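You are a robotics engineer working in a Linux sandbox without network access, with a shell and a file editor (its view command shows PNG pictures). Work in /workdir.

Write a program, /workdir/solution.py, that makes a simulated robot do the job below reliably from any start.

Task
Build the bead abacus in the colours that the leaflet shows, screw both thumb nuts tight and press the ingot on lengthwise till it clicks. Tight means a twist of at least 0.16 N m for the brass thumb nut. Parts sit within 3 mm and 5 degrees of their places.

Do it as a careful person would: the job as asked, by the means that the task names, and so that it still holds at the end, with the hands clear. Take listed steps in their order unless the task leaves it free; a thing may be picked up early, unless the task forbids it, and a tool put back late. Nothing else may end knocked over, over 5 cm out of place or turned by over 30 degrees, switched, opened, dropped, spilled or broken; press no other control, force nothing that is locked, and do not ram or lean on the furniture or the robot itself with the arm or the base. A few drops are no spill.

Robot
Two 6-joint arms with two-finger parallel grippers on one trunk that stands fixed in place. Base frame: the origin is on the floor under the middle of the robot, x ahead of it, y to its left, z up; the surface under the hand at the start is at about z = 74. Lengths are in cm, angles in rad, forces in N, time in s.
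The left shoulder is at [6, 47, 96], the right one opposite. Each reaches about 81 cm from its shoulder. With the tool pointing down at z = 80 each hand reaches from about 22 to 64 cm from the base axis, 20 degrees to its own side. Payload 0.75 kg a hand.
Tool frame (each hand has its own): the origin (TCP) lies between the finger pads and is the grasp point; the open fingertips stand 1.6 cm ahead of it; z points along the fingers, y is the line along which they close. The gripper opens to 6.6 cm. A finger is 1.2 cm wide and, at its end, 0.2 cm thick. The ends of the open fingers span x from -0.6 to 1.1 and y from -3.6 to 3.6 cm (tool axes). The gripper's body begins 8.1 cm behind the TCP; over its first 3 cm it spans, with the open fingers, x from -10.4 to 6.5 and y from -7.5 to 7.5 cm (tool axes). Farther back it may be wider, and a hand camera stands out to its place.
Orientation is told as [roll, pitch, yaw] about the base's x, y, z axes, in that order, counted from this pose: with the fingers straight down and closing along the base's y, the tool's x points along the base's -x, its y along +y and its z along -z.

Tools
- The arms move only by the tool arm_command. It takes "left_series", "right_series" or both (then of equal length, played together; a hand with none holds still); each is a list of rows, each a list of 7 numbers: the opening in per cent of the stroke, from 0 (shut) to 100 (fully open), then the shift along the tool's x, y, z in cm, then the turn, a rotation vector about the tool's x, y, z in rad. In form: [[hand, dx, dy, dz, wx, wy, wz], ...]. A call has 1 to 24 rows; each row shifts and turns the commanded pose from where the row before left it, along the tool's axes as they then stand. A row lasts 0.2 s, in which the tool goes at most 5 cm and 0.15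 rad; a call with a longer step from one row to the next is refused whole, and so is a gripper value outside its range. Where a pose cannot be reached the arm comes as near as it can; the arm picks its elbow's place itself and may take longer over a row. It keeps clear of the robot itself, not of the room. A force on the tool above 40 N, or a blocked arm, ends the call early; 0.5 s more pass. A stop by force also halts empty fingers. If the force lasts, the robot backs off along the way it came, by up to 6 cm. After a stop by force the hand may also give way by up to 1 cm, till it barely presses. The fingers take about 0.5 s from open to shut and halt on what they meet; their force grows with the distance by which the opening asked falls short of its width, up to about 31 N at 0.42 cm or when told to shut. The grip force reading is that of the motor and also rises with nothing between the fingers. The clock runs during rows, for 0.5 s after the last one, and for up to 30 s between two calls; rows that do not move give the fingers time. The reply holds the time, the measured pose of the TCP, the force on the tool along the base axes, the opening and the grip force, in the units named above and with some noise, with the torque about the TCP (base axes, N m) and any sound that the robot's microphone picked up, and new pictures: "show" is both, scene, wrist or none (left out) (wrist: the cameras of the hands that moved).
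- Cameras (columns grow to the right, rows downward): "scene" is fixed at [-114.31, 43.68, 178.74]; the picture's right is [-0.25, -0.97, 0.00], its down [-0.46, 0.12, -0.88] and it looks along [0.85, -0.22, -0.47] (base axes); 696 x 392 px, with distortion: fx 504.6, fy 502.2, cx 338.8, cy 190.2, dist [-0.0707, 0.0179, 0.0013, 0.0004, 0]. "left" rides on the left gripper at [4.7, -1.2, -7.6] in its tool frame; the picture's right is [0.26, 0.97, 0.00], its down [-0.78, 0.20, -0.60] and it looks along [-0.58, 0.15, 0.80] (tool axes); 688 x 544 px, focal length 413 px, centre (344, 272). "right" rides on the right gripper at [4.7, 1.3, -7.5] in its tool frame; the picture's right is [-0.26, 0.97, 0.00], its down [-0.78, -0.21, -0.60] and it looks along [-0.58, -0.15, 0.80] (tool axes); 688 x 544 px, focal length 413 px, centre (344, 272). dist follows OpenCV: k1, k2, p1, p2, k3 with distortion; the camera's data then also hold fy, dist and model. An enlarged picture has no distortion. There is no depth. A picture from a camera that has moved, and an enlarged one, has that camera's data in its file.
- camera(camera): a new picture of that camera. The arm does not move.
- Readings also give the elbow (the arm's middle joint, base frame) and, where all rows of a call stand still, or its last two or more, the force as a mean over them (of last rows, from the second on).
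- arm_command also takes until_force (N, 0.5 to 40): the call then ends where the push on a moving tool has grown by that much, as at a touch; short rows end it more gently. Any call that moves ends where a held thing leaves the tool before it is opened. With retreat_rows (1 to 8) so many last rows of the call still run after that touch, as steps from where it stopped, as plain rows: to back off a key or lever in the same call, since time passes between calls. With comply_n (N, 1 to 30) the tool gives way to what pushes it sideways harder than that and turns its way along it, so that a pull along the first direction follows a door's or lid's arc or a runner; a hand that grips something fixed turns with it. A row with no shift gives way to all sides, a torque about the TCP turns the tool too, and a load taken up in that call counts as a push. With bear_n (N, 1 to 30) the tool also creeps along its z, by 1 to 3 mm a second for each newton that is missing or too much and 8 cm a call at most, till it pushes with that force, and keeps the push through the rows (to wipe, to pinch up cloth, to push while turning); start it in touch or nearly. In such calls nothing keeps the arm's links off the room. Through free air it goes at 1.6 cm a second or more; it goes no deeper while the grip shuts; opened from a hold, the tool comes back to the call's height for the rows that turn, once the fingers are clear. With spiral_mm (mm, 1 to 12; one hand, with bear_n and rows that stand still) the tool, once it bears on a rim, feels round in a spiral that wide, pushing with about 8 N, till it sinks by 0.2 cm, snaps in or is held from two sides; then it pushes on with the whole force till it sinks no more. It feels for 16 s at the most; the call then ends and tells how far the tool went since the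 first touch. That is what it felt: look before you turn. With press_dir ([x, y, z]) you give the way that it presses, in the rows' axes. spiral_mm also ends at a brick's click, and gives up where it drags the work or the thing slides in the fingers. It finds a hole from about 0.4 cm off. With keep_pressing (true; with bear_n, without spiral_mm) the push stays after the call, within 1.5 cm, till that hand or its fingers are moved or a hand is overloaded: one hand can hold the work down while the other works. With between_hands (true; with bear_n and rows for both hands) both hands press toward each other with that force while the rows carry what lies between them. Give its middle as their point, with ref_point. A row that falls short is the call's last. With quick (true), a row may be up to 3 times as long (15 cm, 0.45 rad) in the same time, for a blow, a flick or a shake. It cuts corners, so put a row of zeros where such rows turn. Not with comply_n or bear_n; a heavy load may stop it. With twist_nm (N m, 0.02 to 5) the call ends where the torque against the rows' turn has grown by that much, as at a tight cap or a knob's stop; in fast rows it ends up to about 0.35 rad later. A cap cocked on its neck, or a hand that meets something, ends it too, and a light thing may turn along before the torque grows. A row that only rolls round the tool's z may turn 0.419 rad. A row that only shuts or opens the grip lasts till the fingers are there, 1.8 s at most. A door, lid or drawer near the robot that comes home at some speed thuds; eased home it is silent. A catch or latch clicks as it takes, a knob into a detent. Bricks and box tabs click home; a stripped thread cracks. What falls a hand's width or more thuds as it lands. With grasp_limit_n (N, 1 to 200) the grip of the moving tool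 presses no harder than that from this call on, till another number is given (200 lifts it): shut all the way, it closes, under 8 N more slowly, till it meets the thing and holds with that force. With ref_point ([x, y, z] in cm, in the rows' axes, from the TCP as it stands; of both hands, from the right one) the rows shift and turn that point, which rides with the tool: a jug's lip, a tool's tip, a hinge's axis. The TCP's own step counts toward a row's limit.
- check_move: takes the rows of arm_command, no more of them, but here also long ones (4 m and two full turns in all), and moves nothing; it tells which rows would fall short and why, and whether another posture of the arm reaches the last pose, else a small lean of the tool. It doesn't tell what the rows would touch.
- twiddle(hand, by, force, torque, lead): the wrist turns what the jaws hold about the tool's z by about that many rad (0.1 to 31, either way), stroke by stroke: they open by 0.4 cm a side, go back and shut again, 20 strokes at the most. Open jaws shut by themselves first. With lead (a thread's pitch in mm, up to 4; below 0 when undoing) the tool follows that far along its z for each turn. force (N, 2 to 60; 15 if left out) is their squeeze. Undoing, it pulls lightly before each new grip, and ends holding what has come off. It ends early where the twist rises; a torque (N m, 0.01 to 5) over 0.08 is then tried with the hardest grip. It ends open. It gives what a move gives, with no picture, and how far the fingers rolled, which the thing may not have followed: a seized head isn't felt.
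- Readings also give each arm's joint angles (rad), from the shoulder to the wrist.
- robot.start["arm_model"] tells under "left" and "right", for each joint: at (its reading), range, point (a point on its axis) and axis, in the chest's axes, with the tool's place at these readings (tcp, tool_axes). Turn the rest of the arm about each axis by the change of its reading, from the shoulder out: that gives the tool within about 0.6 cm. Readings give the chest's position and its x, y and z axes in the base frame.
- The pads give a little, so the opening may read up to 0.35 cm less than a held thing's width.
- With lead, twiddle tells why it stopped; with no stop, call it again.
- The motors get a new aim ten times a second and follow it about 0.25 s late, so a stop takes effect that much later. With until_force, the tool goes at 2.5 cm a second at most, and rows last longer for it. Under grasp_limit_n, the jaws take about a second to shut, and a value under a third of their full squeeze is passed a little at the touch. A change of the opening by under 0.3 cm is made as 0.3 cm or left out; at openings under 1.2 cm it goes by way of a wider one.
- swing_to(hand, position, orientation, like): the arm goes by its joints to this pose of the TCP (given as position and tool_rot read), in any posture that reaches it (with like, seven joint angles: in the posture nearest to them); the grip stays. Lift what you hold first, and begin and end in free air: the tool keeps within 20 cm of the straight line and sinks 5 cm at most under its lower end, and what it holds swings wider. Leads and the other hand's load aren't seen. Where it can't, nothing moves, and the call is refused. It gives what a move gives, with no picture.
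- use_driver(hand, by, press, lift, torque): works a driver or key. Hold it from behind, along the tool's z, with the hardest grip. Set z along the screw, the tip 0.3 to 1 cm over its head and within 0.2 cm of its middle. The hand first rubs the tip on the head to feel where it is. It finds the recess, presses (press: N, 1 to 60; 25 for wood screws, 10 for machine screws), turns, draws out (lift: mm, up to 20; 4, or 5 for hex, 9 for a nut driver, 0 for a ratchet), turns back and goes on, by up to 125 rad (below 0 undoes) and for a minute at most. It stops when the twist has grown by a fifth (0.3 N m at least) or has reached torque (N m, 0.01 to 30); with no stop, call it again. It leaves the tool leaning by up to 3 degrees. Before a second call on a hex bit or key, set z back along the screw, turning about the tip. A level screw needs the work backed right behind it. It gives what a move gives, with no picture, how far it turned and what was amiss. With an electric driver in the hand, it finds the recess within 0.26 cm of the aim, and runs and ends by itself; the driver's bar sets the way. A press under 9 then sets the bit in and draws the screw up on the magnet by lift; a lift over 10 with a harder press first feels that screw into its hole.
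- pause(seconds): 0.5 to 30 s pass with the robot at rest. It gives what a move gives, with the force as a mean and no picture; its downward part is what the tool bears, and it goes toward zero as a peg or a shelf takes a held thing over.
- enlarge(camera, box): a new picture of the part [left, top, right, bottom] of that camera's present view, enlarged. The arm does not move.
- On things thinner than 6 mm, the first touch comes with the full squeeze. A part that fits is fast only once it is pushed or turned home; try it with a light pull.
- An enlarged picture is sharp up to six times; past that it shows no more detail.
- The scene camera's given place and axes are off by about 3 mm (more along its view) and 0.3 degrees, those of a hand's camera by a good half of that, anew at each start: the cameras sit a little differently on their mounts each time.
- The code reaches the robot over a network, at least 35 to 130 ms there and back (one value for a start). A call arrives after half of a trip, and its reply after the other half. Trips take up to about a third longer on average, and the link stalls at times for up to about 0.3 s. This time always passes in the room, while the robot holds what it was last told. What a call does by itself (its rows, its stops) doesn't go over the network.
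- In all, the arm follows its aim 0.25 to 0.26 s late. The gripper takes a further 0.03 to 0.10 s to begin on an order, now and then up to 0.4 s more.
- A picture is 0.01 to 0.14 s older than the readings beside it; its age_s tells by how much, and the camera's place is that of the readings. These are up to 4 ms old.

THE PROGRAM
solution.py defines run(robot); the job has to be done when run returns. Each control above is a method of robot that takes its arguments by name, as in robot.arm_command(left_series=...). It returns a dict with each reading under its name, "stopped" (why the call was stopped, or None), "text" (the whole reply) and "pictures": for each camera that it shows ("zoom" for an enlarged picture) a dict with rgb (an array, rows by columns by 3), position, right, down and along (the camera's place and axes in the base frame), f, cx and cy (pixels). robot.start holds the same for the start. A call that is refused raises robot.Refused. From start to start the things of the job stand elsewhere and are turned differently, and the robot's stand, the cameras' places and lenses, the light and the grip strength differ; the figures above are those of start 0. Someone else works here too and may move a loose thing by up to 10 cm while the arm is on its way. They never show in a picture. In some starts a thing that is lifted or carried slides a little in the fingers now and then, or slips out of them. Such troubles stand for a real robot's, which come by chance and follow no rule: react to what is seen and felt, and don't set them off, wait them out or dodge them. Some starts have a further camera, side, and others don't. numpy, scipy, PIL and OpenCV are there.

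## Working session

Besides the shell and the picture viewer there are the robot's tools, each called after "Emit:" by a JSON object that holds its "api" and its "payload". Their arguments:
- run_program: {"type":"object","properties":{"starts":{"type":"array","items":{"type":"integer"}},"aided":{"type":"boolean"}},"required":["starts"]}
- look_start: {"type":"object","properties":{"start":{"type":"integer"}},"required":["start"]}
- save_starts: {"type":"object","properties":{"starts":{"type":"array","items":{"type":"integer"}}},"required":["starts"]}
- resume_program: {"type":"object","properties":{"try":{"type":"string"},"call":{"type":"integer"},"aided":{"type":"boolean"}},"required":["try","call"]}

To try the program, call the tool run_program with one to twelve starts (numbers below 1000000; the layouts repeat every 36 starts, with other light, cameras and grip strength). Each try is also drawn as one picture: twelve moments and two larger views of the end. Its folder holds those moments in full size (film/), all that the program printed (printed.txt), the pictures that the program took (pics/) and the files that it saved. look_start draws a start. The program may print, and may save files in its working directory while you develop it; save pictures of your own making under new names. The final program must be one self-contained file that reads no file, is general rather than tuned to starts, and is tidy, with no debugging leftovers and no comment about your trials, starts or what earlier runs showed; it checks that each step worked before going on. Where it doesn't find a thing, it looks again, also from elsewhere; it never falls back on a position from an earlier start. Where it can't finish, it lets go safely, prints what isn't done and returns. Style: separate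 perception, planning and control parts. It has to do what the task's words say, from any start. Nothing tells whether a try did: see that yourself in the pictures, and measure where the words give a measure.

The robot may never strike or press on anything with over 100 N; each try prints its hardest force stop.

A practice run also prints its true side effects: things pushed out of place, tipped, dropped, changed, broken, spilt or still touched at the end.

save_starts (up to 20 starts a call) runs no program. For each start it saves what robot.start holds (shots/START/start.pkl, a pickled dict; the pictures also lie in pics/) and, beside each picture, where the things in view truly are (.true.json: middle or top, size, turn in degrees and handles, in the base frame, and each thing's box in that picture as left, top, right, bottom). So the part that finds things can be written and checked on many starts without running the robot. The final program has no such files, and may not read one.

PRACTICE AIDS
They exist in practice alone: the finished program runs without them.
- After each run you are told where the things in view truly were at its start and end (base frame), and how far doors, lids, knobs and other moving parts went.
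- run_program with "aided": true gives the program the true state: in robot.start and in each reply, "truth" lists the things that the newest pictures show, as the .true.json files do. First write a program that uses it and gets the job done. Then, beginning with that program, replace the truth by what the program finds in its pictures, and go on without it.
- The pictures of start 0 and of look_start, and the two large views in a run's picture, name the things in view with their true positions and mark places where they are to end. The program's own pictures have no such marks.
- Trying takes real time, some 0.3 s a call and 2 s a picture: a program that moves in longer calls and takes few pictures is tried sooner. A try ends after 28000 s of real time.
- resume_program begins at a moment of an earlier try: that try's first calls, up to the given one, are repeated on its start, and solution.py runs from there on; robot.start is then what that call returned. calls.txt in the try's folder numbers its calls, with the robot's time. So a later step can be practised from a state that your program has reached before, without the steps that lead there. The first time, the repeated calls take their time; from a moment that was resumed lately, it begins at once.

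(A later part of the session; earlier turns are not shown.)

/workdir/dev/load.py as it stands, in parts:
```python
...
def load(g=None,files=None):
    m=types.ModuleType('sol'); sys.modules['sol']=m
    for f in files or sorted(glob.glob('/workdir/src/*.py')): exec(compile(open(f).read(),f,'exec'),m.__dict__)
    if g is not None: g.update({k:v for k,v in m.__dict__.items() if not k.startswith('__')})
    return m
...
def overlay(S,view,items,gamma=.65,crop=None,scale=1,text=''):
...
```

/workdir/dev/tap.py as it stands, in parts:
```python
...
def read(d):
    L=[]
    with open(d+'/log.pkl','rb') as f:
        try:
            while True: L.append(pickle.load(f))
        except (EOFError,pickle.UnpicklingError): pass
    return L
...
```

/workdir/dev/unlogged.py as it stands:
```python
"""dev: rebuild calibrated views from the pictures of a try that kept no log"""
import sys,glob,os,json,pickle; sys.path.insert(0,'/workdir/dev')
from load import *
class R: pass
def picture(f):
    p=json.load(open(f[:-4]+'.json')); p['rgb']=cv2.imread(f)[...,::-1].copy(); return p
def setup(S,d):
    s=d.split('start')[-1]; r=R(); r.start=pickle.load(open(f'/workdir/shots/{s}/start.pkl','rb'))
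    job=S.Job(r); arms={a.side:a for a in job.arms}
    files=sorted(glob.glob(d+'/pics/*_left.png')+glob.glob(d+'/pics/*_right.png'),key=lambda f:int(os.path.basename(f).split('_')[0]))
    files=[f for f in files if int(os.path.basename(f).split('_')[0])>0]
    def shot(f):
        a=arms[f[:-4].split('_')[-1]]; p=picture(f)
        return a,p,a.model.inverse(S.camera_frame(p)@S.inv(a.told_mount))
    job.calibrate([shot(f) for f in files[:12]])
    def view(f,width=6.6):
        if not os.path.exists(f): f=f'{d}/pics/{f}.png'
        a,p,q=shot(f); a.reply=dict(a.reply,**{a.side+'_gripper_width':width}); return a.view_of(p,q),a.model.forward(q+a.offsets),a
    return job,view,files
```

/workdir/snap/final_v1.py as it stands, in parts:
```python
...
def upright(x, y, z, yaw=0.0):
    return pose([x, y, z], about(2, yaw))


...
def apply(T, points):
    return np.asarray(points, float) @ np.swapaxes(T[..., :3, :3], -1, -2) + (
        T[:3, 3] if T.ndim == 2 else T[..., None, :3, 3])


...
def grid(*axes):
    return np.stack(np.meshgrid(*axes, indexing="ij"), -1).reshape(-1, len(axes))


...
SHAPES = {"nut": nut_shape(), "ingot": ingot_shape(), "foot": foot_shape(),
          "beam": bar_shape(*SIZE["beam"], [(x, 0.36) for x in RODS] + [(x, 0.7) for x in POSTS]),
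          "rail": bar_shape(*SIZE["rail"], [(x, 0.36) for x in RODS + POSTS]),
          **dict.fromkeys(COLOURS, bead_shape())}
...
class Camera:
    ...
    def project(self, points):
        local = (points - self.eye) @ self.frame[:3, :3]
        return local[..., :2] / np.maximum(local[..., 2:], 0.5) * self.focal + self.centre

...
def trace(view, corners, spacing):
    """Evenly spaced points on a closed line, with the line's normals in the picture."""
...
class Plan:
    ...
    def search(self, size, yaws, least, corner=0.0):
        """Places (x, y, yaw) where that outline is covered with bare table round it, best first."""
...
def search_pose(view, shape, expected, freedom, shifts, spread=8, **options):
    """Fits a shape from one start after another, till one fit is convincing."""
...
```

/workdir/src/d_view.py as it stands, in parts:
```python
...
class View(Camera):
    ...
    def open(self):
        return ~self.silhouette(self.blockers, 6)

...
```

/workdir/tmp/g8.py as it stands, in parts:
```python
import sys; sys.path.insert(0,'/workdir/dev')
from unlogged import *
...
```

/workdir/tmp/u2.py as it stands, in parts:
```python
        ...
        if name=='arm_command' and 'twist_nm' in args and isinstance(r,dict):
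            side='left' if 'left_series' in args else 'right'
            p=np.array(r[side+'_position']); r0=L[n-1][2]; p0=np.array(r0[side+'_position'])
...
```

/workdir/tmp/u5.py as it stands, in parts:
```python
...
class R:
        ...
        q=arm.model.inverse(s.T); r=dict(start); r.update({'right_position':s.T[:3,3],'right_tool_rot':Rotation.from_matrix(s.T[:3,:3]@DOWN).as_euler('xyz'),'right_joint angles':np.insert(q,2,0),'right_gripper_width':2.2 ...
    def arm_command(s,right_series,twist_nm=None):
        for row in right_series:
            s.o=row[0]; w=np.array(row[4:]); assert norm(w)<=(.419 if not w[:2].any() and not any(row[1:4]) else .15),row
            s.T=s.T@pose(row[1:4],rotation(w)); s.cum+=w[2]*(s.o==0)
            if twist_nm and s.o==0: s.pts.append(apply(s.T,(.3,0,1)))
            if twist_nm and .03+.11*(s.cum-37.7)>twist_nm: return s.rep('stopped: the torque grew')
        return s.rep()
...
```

View /workdir/tmp/m.png

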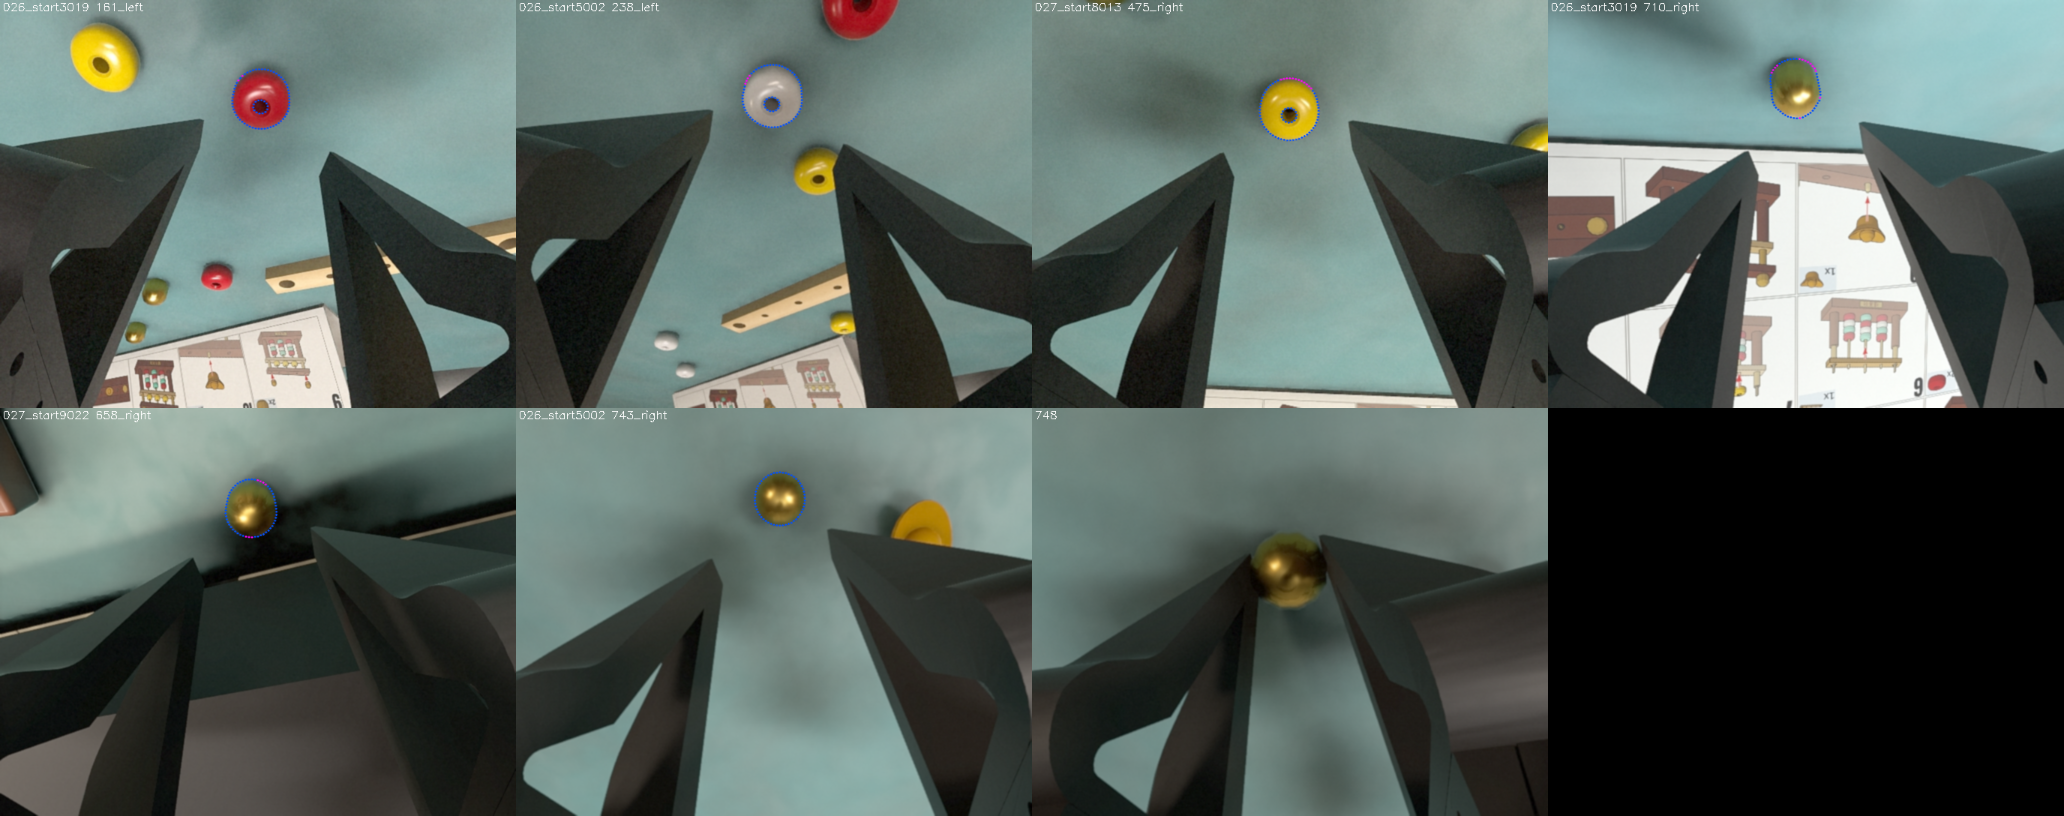

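```bash
cd /workdir; cat > tmp/g9.py <<'EOF'
import sys,glob,os
d,n=sys.argv[1],sys.argv[2]
files=sorted([os.path.basename(f)[:-4] for f in glob.glob(d+'/pics/*.png') if not os.path.basename(f).startswith('000')],key=lambda f:int(f.split('_')[0]))
L=[l.split() for l in open(d+'/calls.txt') if l[0].isdigit()]
cams=[i for i,l in enumerate(L) if l[3]=='camera']
print(len(files),len(cams)); i=cams[files.index(n)]
for j in range(i-4,i+11): print(' '.join(L[j]),'dt %.1f'%(float(L[j][1])-float(L[j-1][1])),'<<' if j==i else '')
EOF
python3 tmp/g9.py runs/026_start3019 710_right; python3 tmp/g9.py runs/027_start9022 658_right; grep -B12 "in settle" runs/02[45]*/trace.txt runs/018*/trace.txt | cut -c1-170 | tail -75
```

```text
214 214
650 1015.0 s camera dt 0.1 
651 1020.6 s arm_command dt 5.6 
652 1020.8 s camera dt 0.2 
653 1026.2 s arm_command dt 5.4 
654 1026.2 s camera dt 0.0 <<
655 1027.8 s arm_command dt 1.6 
656 1029.4 s arm_command dt 1.6 
657 1030.5 s arm_command dt 1.1 
658 1031.5 s arm_command dt 1.0 
659 1033.6 s arm_command dt 2.1 
660 1037.4 s arm_command dt 3.8 
661 1038.2 s swing_to dt 0.8 
662 1039.0 s swing_to dt 0.8 
663 1041.7 s arm_command dt 2.7 
664 1041.8 s camera dt 0.1 
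197 197
599 975.9 s arm_command dt 2.1 
600 976.1 s camera dt 0.2 
601 979.5 s arm_command dt 3.4 
602 984.7 s arm_command dt 5.2 
603 984.9 s camera dt 0.2 <<
604 986.6 s arm_command dt 1.7 
605 987.4 s arm_command dt 0.8 
606 988.9 s arm_command dt 1.5 
607 989.9 s arm_command dt 1.0 
608 992.1 s arm_command dt 2.2 
609 997.3 s arm_command dt 5.2 
610 998.2 s swing_to dt 0.9 
611 999.1 s swing_to dt 0.9 
612 1001.7 s arm_command dt 2.6 
613 1001.8 s camera dt 0.1 
runs/024_start129/trace.txt- 979 1742.5   grip w 2.22
runs/024_start129/trace.txt- 980 1742.5   held sup 0.75 n 60 x9 [-0.33 0.03 2.22] d[-0.27 0.03 0.33][0.0 -1.3 -0.0]
runs/024_start129/trace.txt- 981 1747.7   travel [26 16 96] err [-0.0 -0.1 0.0] 5.2s
runs/024_start129/trace.txt- 982 1747.7   foot sup 0.85 n 233 [-0.23 -0.28 -0.11][-0.3 0.7 -0.1]  -true[-0.01 -0.48 -0.11]
runs/024_start129/trace.txt- 984 1751.3   settle in 1 [-0.03 -0.06 0.08]
runs/024_start129/trace.txt- 984 1751.3   aim off 0.06 in 0 lean 33.0
runs/024_start129/trace.txt- 985 1752.5   grip w 2.96
runs/024_start129/trace.txt- 986 1757.4 !!!! SETBACK in roll : a part slipped out of the right hand
runs/024_start129/trace.txt- 988 1760.2   roll -1.160 at 0.355 tw -0.19 F 2.9 w 3.76 [29.21 -3.89 92.80]
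runs/024_start129/trace.txt- 989 1760.2   nut sup 0.46 n 59 x9 NONE
runs/024_start129/trace.txt- 990 1763.1   roll -3.155 at -2.807 tw -0.01 F 3.7 w 3.48 [32.76 -6.17 92.90]
runs/024_start129/trace.txt- 991 1763.1   nut sup 0.59 n 32 x9 [0.23 0.47 0.00][0.0 -0.0 0.0] intool[0.09 -3.16 2.33]
runs/024_start129/trace.txt: 995 1768.1 !!!! SETBACK in settle : the right hand doesn't get to where it should
--
runs/018_start5/trace.txt- 765 1209.1   travel [30 -45 104] err [0.1 0.1 -0.1] 4.1s
runs/018_start5/trace.txt- 795 1257.2 SURVEY rounds 5 foot [27.3 -0.4] 79 {'rail': 1, 'ingot': 1, 'nut': 1} mounted 17
runs/018_start5/trace.txt- 795 1257.2 TASK right nut [40.3 -19.8] tilt 0 cost 2.9 slot [-8.3 16.6]
runs/018_start5/trace.txt- 796 1263.2   travel [40 -20 82] err [-0.1 0.0 -0.1] 6.0s
runs/018_start5/trace.txt- 797 1263.2   part nut sup 0.66 n 56 x9 [-0.09 -0.12 -0.00][-0.0 -0.0 0.0] 
runs/018_start5/trace.txt- 799 1266.5   settle in 1 [0.03 -0.09 0.09]
runs/018_start5/trace.txt- 799 1266.5   aim off 0.09 in 0 lean 0.1
runs/018_start5/trace.txt- 800 1267.6   grip w 2.27
runs/018_start5/trace.txt- 801 1267.6   held sup 0.83 n 58 [-0.18 -0.09 2.24] d[-0.15 -0.09 0.12][-0.1 -0.7 -0.0]
runs/018_start5/trace.txt- 804 1276.9   travel [26 -3 101] err [-0.0 -0.2 -0.1] 6.8s
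runs/018_start5/trace.txt- 805 1276.9   held sup 0.85 n 61 [-0.06 -0.19 2.13] d[0.12 -0.11 -0.11][-0.0 -1.1 -0.0]
runs/018_start5/trace.txt- 805 1276.9   foot sup 0.89 n 486 [0.15 0.53 -0.25][-0.0 -0.5 0.0]  -true[-0.45 0.21 -0.25]
runs/018_start5/trace.txt: 807 1280.7 !!!! SETBACK in settle : the right hand doesn't get to where it should
--
runs/018_start5/trace.txt- 817 1302.7   travel [30 -45 104] err [0.1 0.0 -0.1] 3.0s
runs/018_start5/trace.txt- 847 1353.0 SURVEY rounds 6 foot [27.4 0.2] 79 {'rail': 1, 'ingot': 1, 'nut': 1} mounted 17
runs/018_start5/trace.txt- 847 1353.0 TASK right nut [40.4 -19.9] tilt 0 cost 2.9 slot [-8.3 16.6]
runs/018_start5/trace.txt- 848 1359.5   travel [40 -20 82] err [-0.1 0.0 0.2] 6.5s
runs/018_start5/trace.txt- 849 1359.5   part nut sup 0.71 n 55 x9 [0.06 -0.23 -0.01][0.0 -0.0 0.0] 
runs/018_start5/trace.txt- 851 1362.9   settle in 1 [0.19 0.07 0.05]
runs/018_start5/trace.txt- 852 1363.8   aim off 0.07 in 1 lean 0.4
runs/018_start5/trace.txt- 853 1365.0   grip w 2.27
runs/018_start5/trace.txt- 854 1365.0   held sup 0.86 n 59 [-0.07 -0.08 2.16] d[-0.11 -0.08 0.07][-0.1 -0.5 -0.0]
runs/018_start5/trace.txt- 857 1374.2   travel [26 -3 101] err [0.1 -0.2 0.1] 6.7s
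runs/018_start5/trace.txt- 858 1374.2   held sup 0.90 n 61 [0.05 -0.18 2.10] d[0.12 -0.10 -0.06][-0.0 -1.4 0.0]
runs/018_start5/trace.txt- 858 1374.2   foot sup 0.89 n 534 [0.07 -0.14 -0.33][0.0 -0.6 -0.3]  -true[-0.45 0.18 -0.33]
runs/018_start5/trace.txt: 860 1378.3 !!!! SETBACK in settle : the right hand doesn't get to where it should
--
runs/018_start5/trace.txt- 870 1400.4   travel [30 -45 104] err [-0.2 0.1 -0.0] 3.0s
runs/018_start5/trace.txt- 930 1501.7 SURVEY rounds 8 foot [27.4 0.1] 79 {'rail': 1, 'ingot': 1, 'nut': 1} mounted 17
runs/018_start5/trace.txt- 930 1501.7 TASK right nut [40.6 -20.3] tilt 0 cost 2.9 slot [-8.3 16.6]
runs/018_start5/trace.txt- 931 1510.2   travel [41 -20 82] err [-0.2 -0.5 -0.1] 8.5s
runs/018_start5/trace.txt- 932 1510.2   part nut sup 0.84 n 55 [-0.04 -0.17 -0.01][-0.0 -0.0 -0.0] 
runs/018_start5/trace.txt- 934 1513.5   settle in 1 [-0.10 -0.03 0.04]
runs/018_start5/trace.txt- 934 1513.5   aim off 0.10 in 0 lean 0.4
runs/018_start5/trace.txt- 935 1514.7   grip w 2.27
runs/018_start5/trace.txt- 936 1514.7   held sup 0.82 n 60 [-0.12 -0.09 2.14] d[-0.29 -0.09 0.07][-0.1 -0.6 -0.0]
runs/018_start5/trace.txt- 939 1523.9   travel [27 -4 101] err [0.2 -0.0 0.2] 6.8s
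runs/018_start5/trace.txt- 940 1523.9   held sup 0.82 n 62 [0.01 -0.19 2.08] d[0.12 -0.10 -0.06][0.0 -1.5 0.0]
runs/018_start5/trace.txt- 940 1523.9   foot sup 0.86 n 537 [0.01 -0.04 -0.27][-0.0 -0.4 -0.2]  -true[-0.44 0.19 -0.27]
runs/018_start5/trace.txt: 942 1527.7 !!!! SETBACK in settle : the right hand doesn't get to where it should
--
runs/018_start5/trace.txt- 952 1549.5   travel [30 -45 104] err [0.0 0.2 -0.0] 3.0s
runs/018_start5/trace.txt-1012 1652.6 SURVEY rounds 10 foot [27.4 0.2] 79 {'rail': 1, 'ingot': 1, 'nut': 1} mounted 17
runs/018_start5/trace.txt-1012 1652.6 TASK right nut [40.9 -20.1] tilt 0 cost 2.9 slot [-8.3 16.6]
runs/018_start5/trace.txt-1013 1662.2   travel [41 -20 82] err [0.0 -0.3 0.1] 9.6s
runs/018_start5/trace.txt-1014 1662.2   part nut sup 0.80 n 55 [-0.02 -0.22 -0.01][0.0 -0.0 0.0] 
runs/018_start5/trace.txt-1016 1665.5   settle in 1 [-0.14 -0.06 -0.17]
runs/018_start5/trace.txt-1017 1666.5   aim off 0.11 in 1 lean 0.2
runs/018_start5/trace.txt-1018 1667.7   grip w 2.27
runs/018_start5/trace.txt-1019 1667.7   held sup 0.83 n 63 [-0.18 -0.07 1.89] d[-0.10 -0.07 0.06][-0.1 -0.7 -0.0]
runs/018_start5/trace.txt-1022 1676.9   travel [26 -3 100] err [0.1 -0.1 -0.0] 6.8s
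runs/018_start5/trace.txt-1023 1676.9   held sup 0.78 n 63 [-0.09 -0.17 1.85] d[0.09 -0.10 -0.05][-0.0 -1.4 0.0]
runs/018_start5/trace.txt-1023 1676.9   foot sup 0.88 n 511 [-0.00 -0.08 -0.27][-0.0 -0.5 -0.1]  -true[-0.44 0.17 -0.27]
runs/018_start5/trace.txt:1025 1681.0 !!!! SETBACK in settle : the right hand doesn't get to where it should
```

```bash
cd /workdir; grep -h NOTE runs/*/trace.txt | cut -c17-260 | sed 's/[0-9.-]\+/N/g' | sort | uniq -c | sort -rn | head; grep NOTE runs/02[2-5]*/trace.txt | head -8 | cut -c1-330; python3 - <<'EOF'
import sys; sys.path.insert(0,'/workdir/dev')
from tap import *
import glob,re,collections
C=collections.Counter()
for d in glob.glob('/workdir/runs/0[12]*'):
    if not os.path.exists(d+'/log.pkl'): continue
    for e in read(d)[1:]:
        if isinstance(e[2],str): C['REFUSED '+re.sub(r'[\d.-]+','N',e[2])[:150]]+=1
        else: C[re.sub(r'[\d.-]+','N',e[2]['text'].split('\n')[0])[:230]]+=1
for k,v in C.most_common(30): print(v,k)
EOF
```

```text
21805 time_s: N
7565 taken
```

```bash
cd /workdir; python3 - <<'EOF'
import sys; sys.path.insert(0,'/workdir/dev')
from tap import *
import glob,re,collections
C=collections.Counter(); odd=[]
for d in sorted(glob.glob('/workdir/runs/0[12]*')):
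    if not os.path.exists(d+'/log.pkl'): continue
    L=read(d); t=0
    for n,e in enumerate(L[1:],1):
        if isinstance(e[2],str): continue
        for l in e[2]['text'].split('\n'):
            C[re.sub(r'-?\d[\d.e-]*','N',l)[:200]]+=1
        if e[0]=='arm_command':
            rows=len(e[1].get('left_series') or e[1].get('right_series')); dt=e[2]['time_s']-t
            if dt<rows*.2+.45 and not e[2]['stopped']: odd.append((d[-14:],n,rows,round(dt,2)))
        t=e[2].get('time_s',t)
for k,v in C.most_common(70):
    if not re.match(r'(left|right)_\w+( \w+)?: [\[N]',k): print(v,k)
print(len(odd),odd[:20])
EOF
```

```text
21805 time_s: N
21805 chest position: [N, N, N]
21805 chest axes: [[N, N, N], [N, N, N], [N, N, N]]
14738 head pan, tilt: [N, N]
10822 right joints allow a turn about the tool's z of: [N, N]
10477 left joints allow a turn about the tool's z of: [N, N]
7565 taken
731 stops so far: N, the hardest at N N
170 heard: thud
77 stopped in row N (right hand): the torque grew by the amount asked; the commanded pose is now the measured one
56 stopped in row N (left hand): the torque grew by the amount asked; the commanded pose is now the measured one
40 stopped in row N (right hand): the held thing left the tool; the commanded pose is now the measured one
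21 heard: snap
9 stopped in row N (left hand): the held thing left the tool; the commanded pose is now the measured one
4 stopped in row N (left hand): the force on the tool passed its limit at N N (the readings are from after the stop); the commanded pose is now the measured one
2 heard: thud, thud, thud, thud
1 heard: thud, thud
0 []
```

```bash
cd /workdir; python3 - <<'EOF'
import re,glob,numpy as np
for f in sorted(glob.glob('runs/02[3-5]*/trace.txt')):
    k=None; H=[];N=[];P=[]
    for l in open(f):
        m=re.search(r'TASK \w+ (\w+)',l)
        if m: k=m[1]
        m=re.search(r'held sup (\S+)',l)
        if m and k=='nut': H.append(float(m[1]))
        m=re.search(r'   nut sup (\S+)',l)
        if m: N.append(float(m[1]))
        m=re.search(r'part nut sup (\S+)',l)
        if m: P.append(float(m[1]))
    print(f[5:-10],'held',H,'stud min %.2f med %.2f'%(min(N),np.median(N)),'part',P)
EOF
cat > tmp/g10.py <<'EOF'
import sys; sys.path.insert(0,'/workdir/dev')
from unlogged import *
S=load(files=['snap/final_v1.py'])
job,view,files=setup(S,'runs/026_start5002')
v,tool,a=view('748_right',2.2)
T=S.upright(29.61,-33.11,74.01); held=S.inv(tool)@T; print(held[:3,3]); held[1,3]=0
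ims=[]
for fr in ([0.3,0.1,0.2,0.015,0.05,.02],[0.3,0.15,0.2,0.015,0.05,.02]):
    shifts=S.grid([-0.6,0,0.6],[0],[-0.5,0,0.5])@tool[:3,:3].T
    f=S.search_pose(v,S.SHAPES['nut'],tool@held,np.array(fr),shifts,axes=tool[:3,:3]); print(f.support,f.count,(S.inv(tool)@f.pose)[:3,3])
    ims.append(overlay(S,v,[(S.SHAPES['nut'],f.pose)],crop=(v.project(S.apply(f.pose,[0,0,1])),100),scale=3))
ims.append(overlay(S,v,[],crop=(v.project(S.apply(f.pose,[0,0,1])),100),scale=3))
cv2.imwrite('tmp/m.png',np.hstack(ims))
EOF
python3 tmp/g10.py
```

```text
023_start11 held [0.82, 0.81, 0.76, 0.8, 0.62, 0.86, 0.82, 0.9] stud min 0.69 med 0.77 part [0.9, 0.61, 0.76, 0.6]
023_start2 held [0.81, 0.79, 0.83, 0.84, 0.81, 0.84, 0.72, 0.74] stud min 0.70 med 0.76 part [0.67, 0.74]
023_start3 held [0.96, 0.87, 0.83, 0.93, 0.81, 0.89, 0.89, 0.84, 0.92] stud min 0.66 med 0.76 part [0.69, 0.76, 0.59, 0.67, 0.59]
023_start6 held [0.88, 0.83, 0.9, 0.85, 0.9, 0.79, 0.82, 0.82, 0.8] stud min 0.68 med 0.77 part [0.66, 0.68, 0.64]
024_start123 held [0.8, 0.81, 0.8, 0.85, 0.83, 0.79, 0.74] stud min 0.71 med 0.77 part [0.76, 0.78, 0.63]
024_start125 held [0.85, 0.82, 0.84, 0.81, 0.65, 0.96, 0.88, 0.84] stud min 0.44 med 0.79 part [0.72, 0.77, 0.86, 0.57]
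024_start127 held [0.81, 0.78, 0.83, 0.83, 0.83, 0.77, 0.85, 0.94, 0.82, 0.69, 0.83, 0.82, 0.85] stud min 0.09 med 0.77 part [0.98, 0.76, 0.8, 0.76, 0.81, 0.83, 0.89, 0.78, 0.77]
024_start128 held [0.79, 0.92, 0.85, 0.86, 0.77, 0.78, 0.83, 0.85] stud min 0.09 med 0.77 part [0.65, 0.94, 0.53, 0.51]
024_start129 held [0.81, 0.83, 0.76, 0.74, 0.79, 0.8, 0.77, 0.75] stud min 0.43 med 0.75 part [0.8, 0.77, 0.57, 0.67, 0.61, 0.61]
024_start130 held [0.87, 0.87, 0.79, 0.77, 0.94, 0.85, 0.86] stud min 0.15 med 0.80 part [0.64, 0.71, 0.8]
025_start128 held [0.62, 0.77, 0.8, 0.73, 0.81, 0.85, 0.78, 0.85, 0.91] stud min 0.72 med 0.79 part [0.92, 0.65, 0.57]
025_start129 held [0.85, 0.79, 0.76, 0.82, 0.91, 0.85, 0.75] stud min 0.70 med 0.77 part [0.84, 0.86, 0.65]
025_start132 held [0.83, 0.81, 0.8, 0.88, 0.84, 0.85, 0.83] stud min 0.68 med 0.78 part [0.7, 0.69, 0.64]
025_start133 held [0.79, 0.86, 0.79, 0.91, 0.88, 0.92, 0.86, 0.88] stud min 0.69 med 0.80 part [0.82, 0.79, 0.61, 0.57]
025_start134 held [0.85, 0.84, 0.81, 0.84, 0.83, 0.88, 0.85] stud min 0.69 med 0.79 part [0.84, 0.81, 0.6]
025_start135 held [0.88, 0.8, 0.8, 0.87, 0.82, 0.88, 0.83] stud min 0.73 med 0.80 part [0.7, 0.59, 0.59]
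[-0.16  0.07  2.17]
0.5094339622641509 53 [-0.54 -0.07  2.73]
0.5740740740740741 54 [-0.29 -0.08  2.36]
```

View /workdir/tmp/m.png

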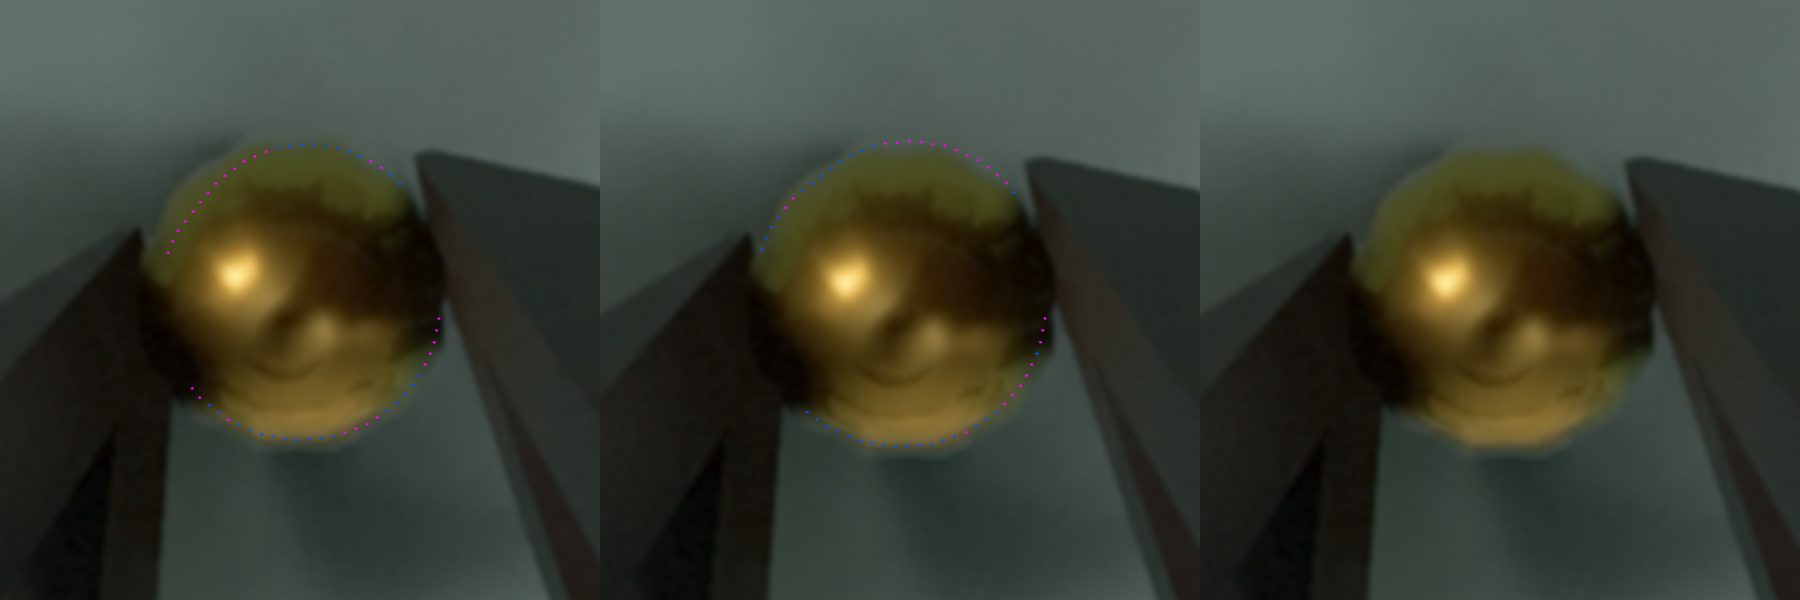

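```bash
cd /workdir; python3 - <<'EOF'
import sys; sys.path.insert(0,'/workdir/dev')
from tap import *
import glob,re,collections
for d in sorted(glob.glob('/workdir/runs/0[12]*')):
    if not os.path.exists(d+'/log.pkl') or not os.path.exists(d+'/trace.txt'): continue
    L=read(d); T=open(d+'/trace.txt').read().split('\n')
    for i,l in enumerate(T):
        if 'SETBACK' in l and 'slipped' in l and 'in roll' not in l or 'SETBACK' in l and 'lost' in l:
            n=int(l.split()[0])-1
            while n>0 and not (isinstance(L[n][2],dict) and L[n][2].get('stopped')): n-=1
            side='left' if 'left_series' in L[n][1] else 'right'
            task=[x for x in T[:i] if 'TASK' in x][-1]
            print(d[14:],l[12:],'|',task[12:],'| call',n,'rows',len(L[n][1][side+'_series']),L[n][2]['stopped'][:20],'from',L[n-1][2][side+'_position'],'to',L[n][2][side+'_position'],[x for x in L[n][2]['text'].split('\n') if 'heard' in x])
    # sliding
    for l in T:
        m=re.search(r'held sup \S+ n \d+(?: x\d+)? \[.*?\] d\[(.*?)\]\[(.*?)\]',l)
        if m:
            v=np.array(m[1].split(),float); w=np.array(m[2].split(),float)
            if np.linalg.norm(v)>.6 or np.linalg.norm(w)>7: print('   slide',d[14:],l[:110])
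EOF
```

```text
   slide 018_start1  728 1221.9   held sup 0.60 n 52 x9 [-0.45 0.13 2.60] d[-0.50 0.13 0.51][0.1 -0.3 0.0] -true[-0.05 0.41 -0.51]Traceback (most recent call last):
  File "<stdin>", line 13, in <module>
KeyError: 'left_position'
```

```bash
cd /workdir; python3 - <<'EOF'
import sys; sys.path.insert(0,'/workdir/dev')
from tap import *
import glob,re,collections
for d in sorted(glob.glob('/workdir/runs/0[12]*')):
    if not os.path.exists(d+'/log.pkl') or not os.path.exists(d+'/trace.txt'): continue
    L=read(d); T=open(d+'/trace.txt').read().split('\n')
    for i,l in enumerate(T):
        if 'SETBACK' in l and 'slipped' in l and 'in roll' not in l or 'SETBACK' in l and 'lost' in l:
            n=int(l.split()[0])-1
            while n>0 and not (isinstance(L[n][2],dict) and L[n][2].get('stopped')): n-=1
            side='left' if 'left_series' in L[n][1] else 'right'
            task=[x for x in T[:i] if 'TASK' in x][-1]; m=n-1
            while side+'_position' not in L[m][2]: m-=1
            print(d[14:],l[22:45],'|',task[12:],'| call',n,'rows',len(L[n][1][side+'_series']),L[n][2]['stopped'][:20],'from',L[m][2][side+'_position'],'to',L[n][2][side+'_position'],[x for x in L[n][2]['text'].split('\n') if 'heard' in x])
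    for l in T:
        m=re.search(r'held sup \S+ n \d+(?: x\d+)? \[.*?\] d\[(.*?)\]\[(.*?)\]',l)
        if m:
            v=np.array(m[1].split(),float); w=np.array(m[2].split(),float)
            if np.linalg.norm(v)>.6 or np.linalg.norm(w)>7: print('   slide',d[14:],l[:110])
EOF
```

```text
   slide 018_start1  728 1221.9   held sup 0.60 n 52 x9 [-0.45 0.13 2.60] d[-0.50 0.13 0.51][0.1 -0.3 0.0] -true[-0.05 0.41 -0.51]
018_start10 CK in perform : a part  | TASK left beam [36.5 15.7] tilt 0 cost 2.0 slot [0.0 10.6] | call 437 rows 9 stopped in row 9 (le from [36.33, 15.78, 75.93] to [36.23, 15.71, 79.85] []
018_start10 CK in perform : a part  | TASK left beam [36.3 15.2] tilt 0 cost 2.0 slot [0.0 10.6] | call 478 rows 9 stopped in row 9 (le from [36.11, 15.26, 75.85] to [36.18, 15.2, 79.67] []
018_start10 CK in screw : a part sl | TASK left nut [42.0 4.0] tilt 0 cost 2.9 slot [8.3 16.6] | call 1017 rows 4 stopped in row 4 (le from [29.62, 7.97, 92.02] to [29.3, 8.01, 92.17] []
   slide 018_start10  867 1409.3   held sup 0.73 n 59 x9 [-0.02 0.07 2.43] d[-0.44 0.07 0.41][0.1 -1.0 -0.0]
018_start7 CK in press : a part sl | TASK right nut [38.1 -13.6] tilt 0 cost 0.9 slot [-8.3 16.6] | call 673 rows 5 stopped in row 5 (ri from [27.33, -9.02, 92.19] to [27.91, -9.35, 91.89] []
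   slide 018_start7  101  196.1   held sup 0.74 n 53 x9 [-0.19 -0.13 2.59] d[-0.39 -0.13 0.47][-0.1 0.0 0.0]
   slide 018_start8  742 1232.1   held sup 0.70 n 56 x9 [-0.04 -0.01 1.33] d[0.04 0.00 -0.77][0.0 0.8 0.0]
   slide 021_start2  148  293.1   held sup 0.98 n 197 [-0.09 -0.06 2.59] d[-0.03 -0.06 0.72][-0.2 0.4 0.0] -true[0.20 0.24 -0.22]
   slide 021_start2  450  829.5   held sup 0.72 n 54 x9 [-0.47 -0.08 1.45] d[-0.34 0.08 -0.49][0.1 0.0 0.0] -true[0.55 0.19 -0.46]
   slide 023_start11  153  284.3   held sup 0.95 n 200 [-0.13 0.06 2.66] d[-0.04 0.11 0.62][-0.0 0.6 -0.0]
023_start3 CK in set_down : a part | TASK right nut [38.0 0.0] tilt 0 cost 4.0 slot [-8.3 16.6] | call 291 rows 7 stopped in row 7 (ri from [38.31, 0.44, 80.58] to [38.39, 0.25, 77.95] []
024_start129 CK in screw : a part sl | TASK right nut [29.5 -35.6] tilt 0 cost 2.3 slot [-8.3 16.6] | call 800 rows 3 stopped in row 1 (ri from [31.45, -5.95, 92.51] to [31.47, -5.85, 92.53] []
   slide 025_start128  124  223.5   held sup 0.62 n 52 x9 [-0.43 0.11 2.87] d[-0.23 0.11 0.62][0.0 -2.1 0.0]
025_start135 CK in perform : a part  | TASK right foot [52.4 -6.9] tilt 20 cost 1.0 to [32 0] | call 76 rows 9 stopped in row 9 (ri from [51.85, -6.6, 90.03] to [51.88, -6.48, 93.85] []
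```

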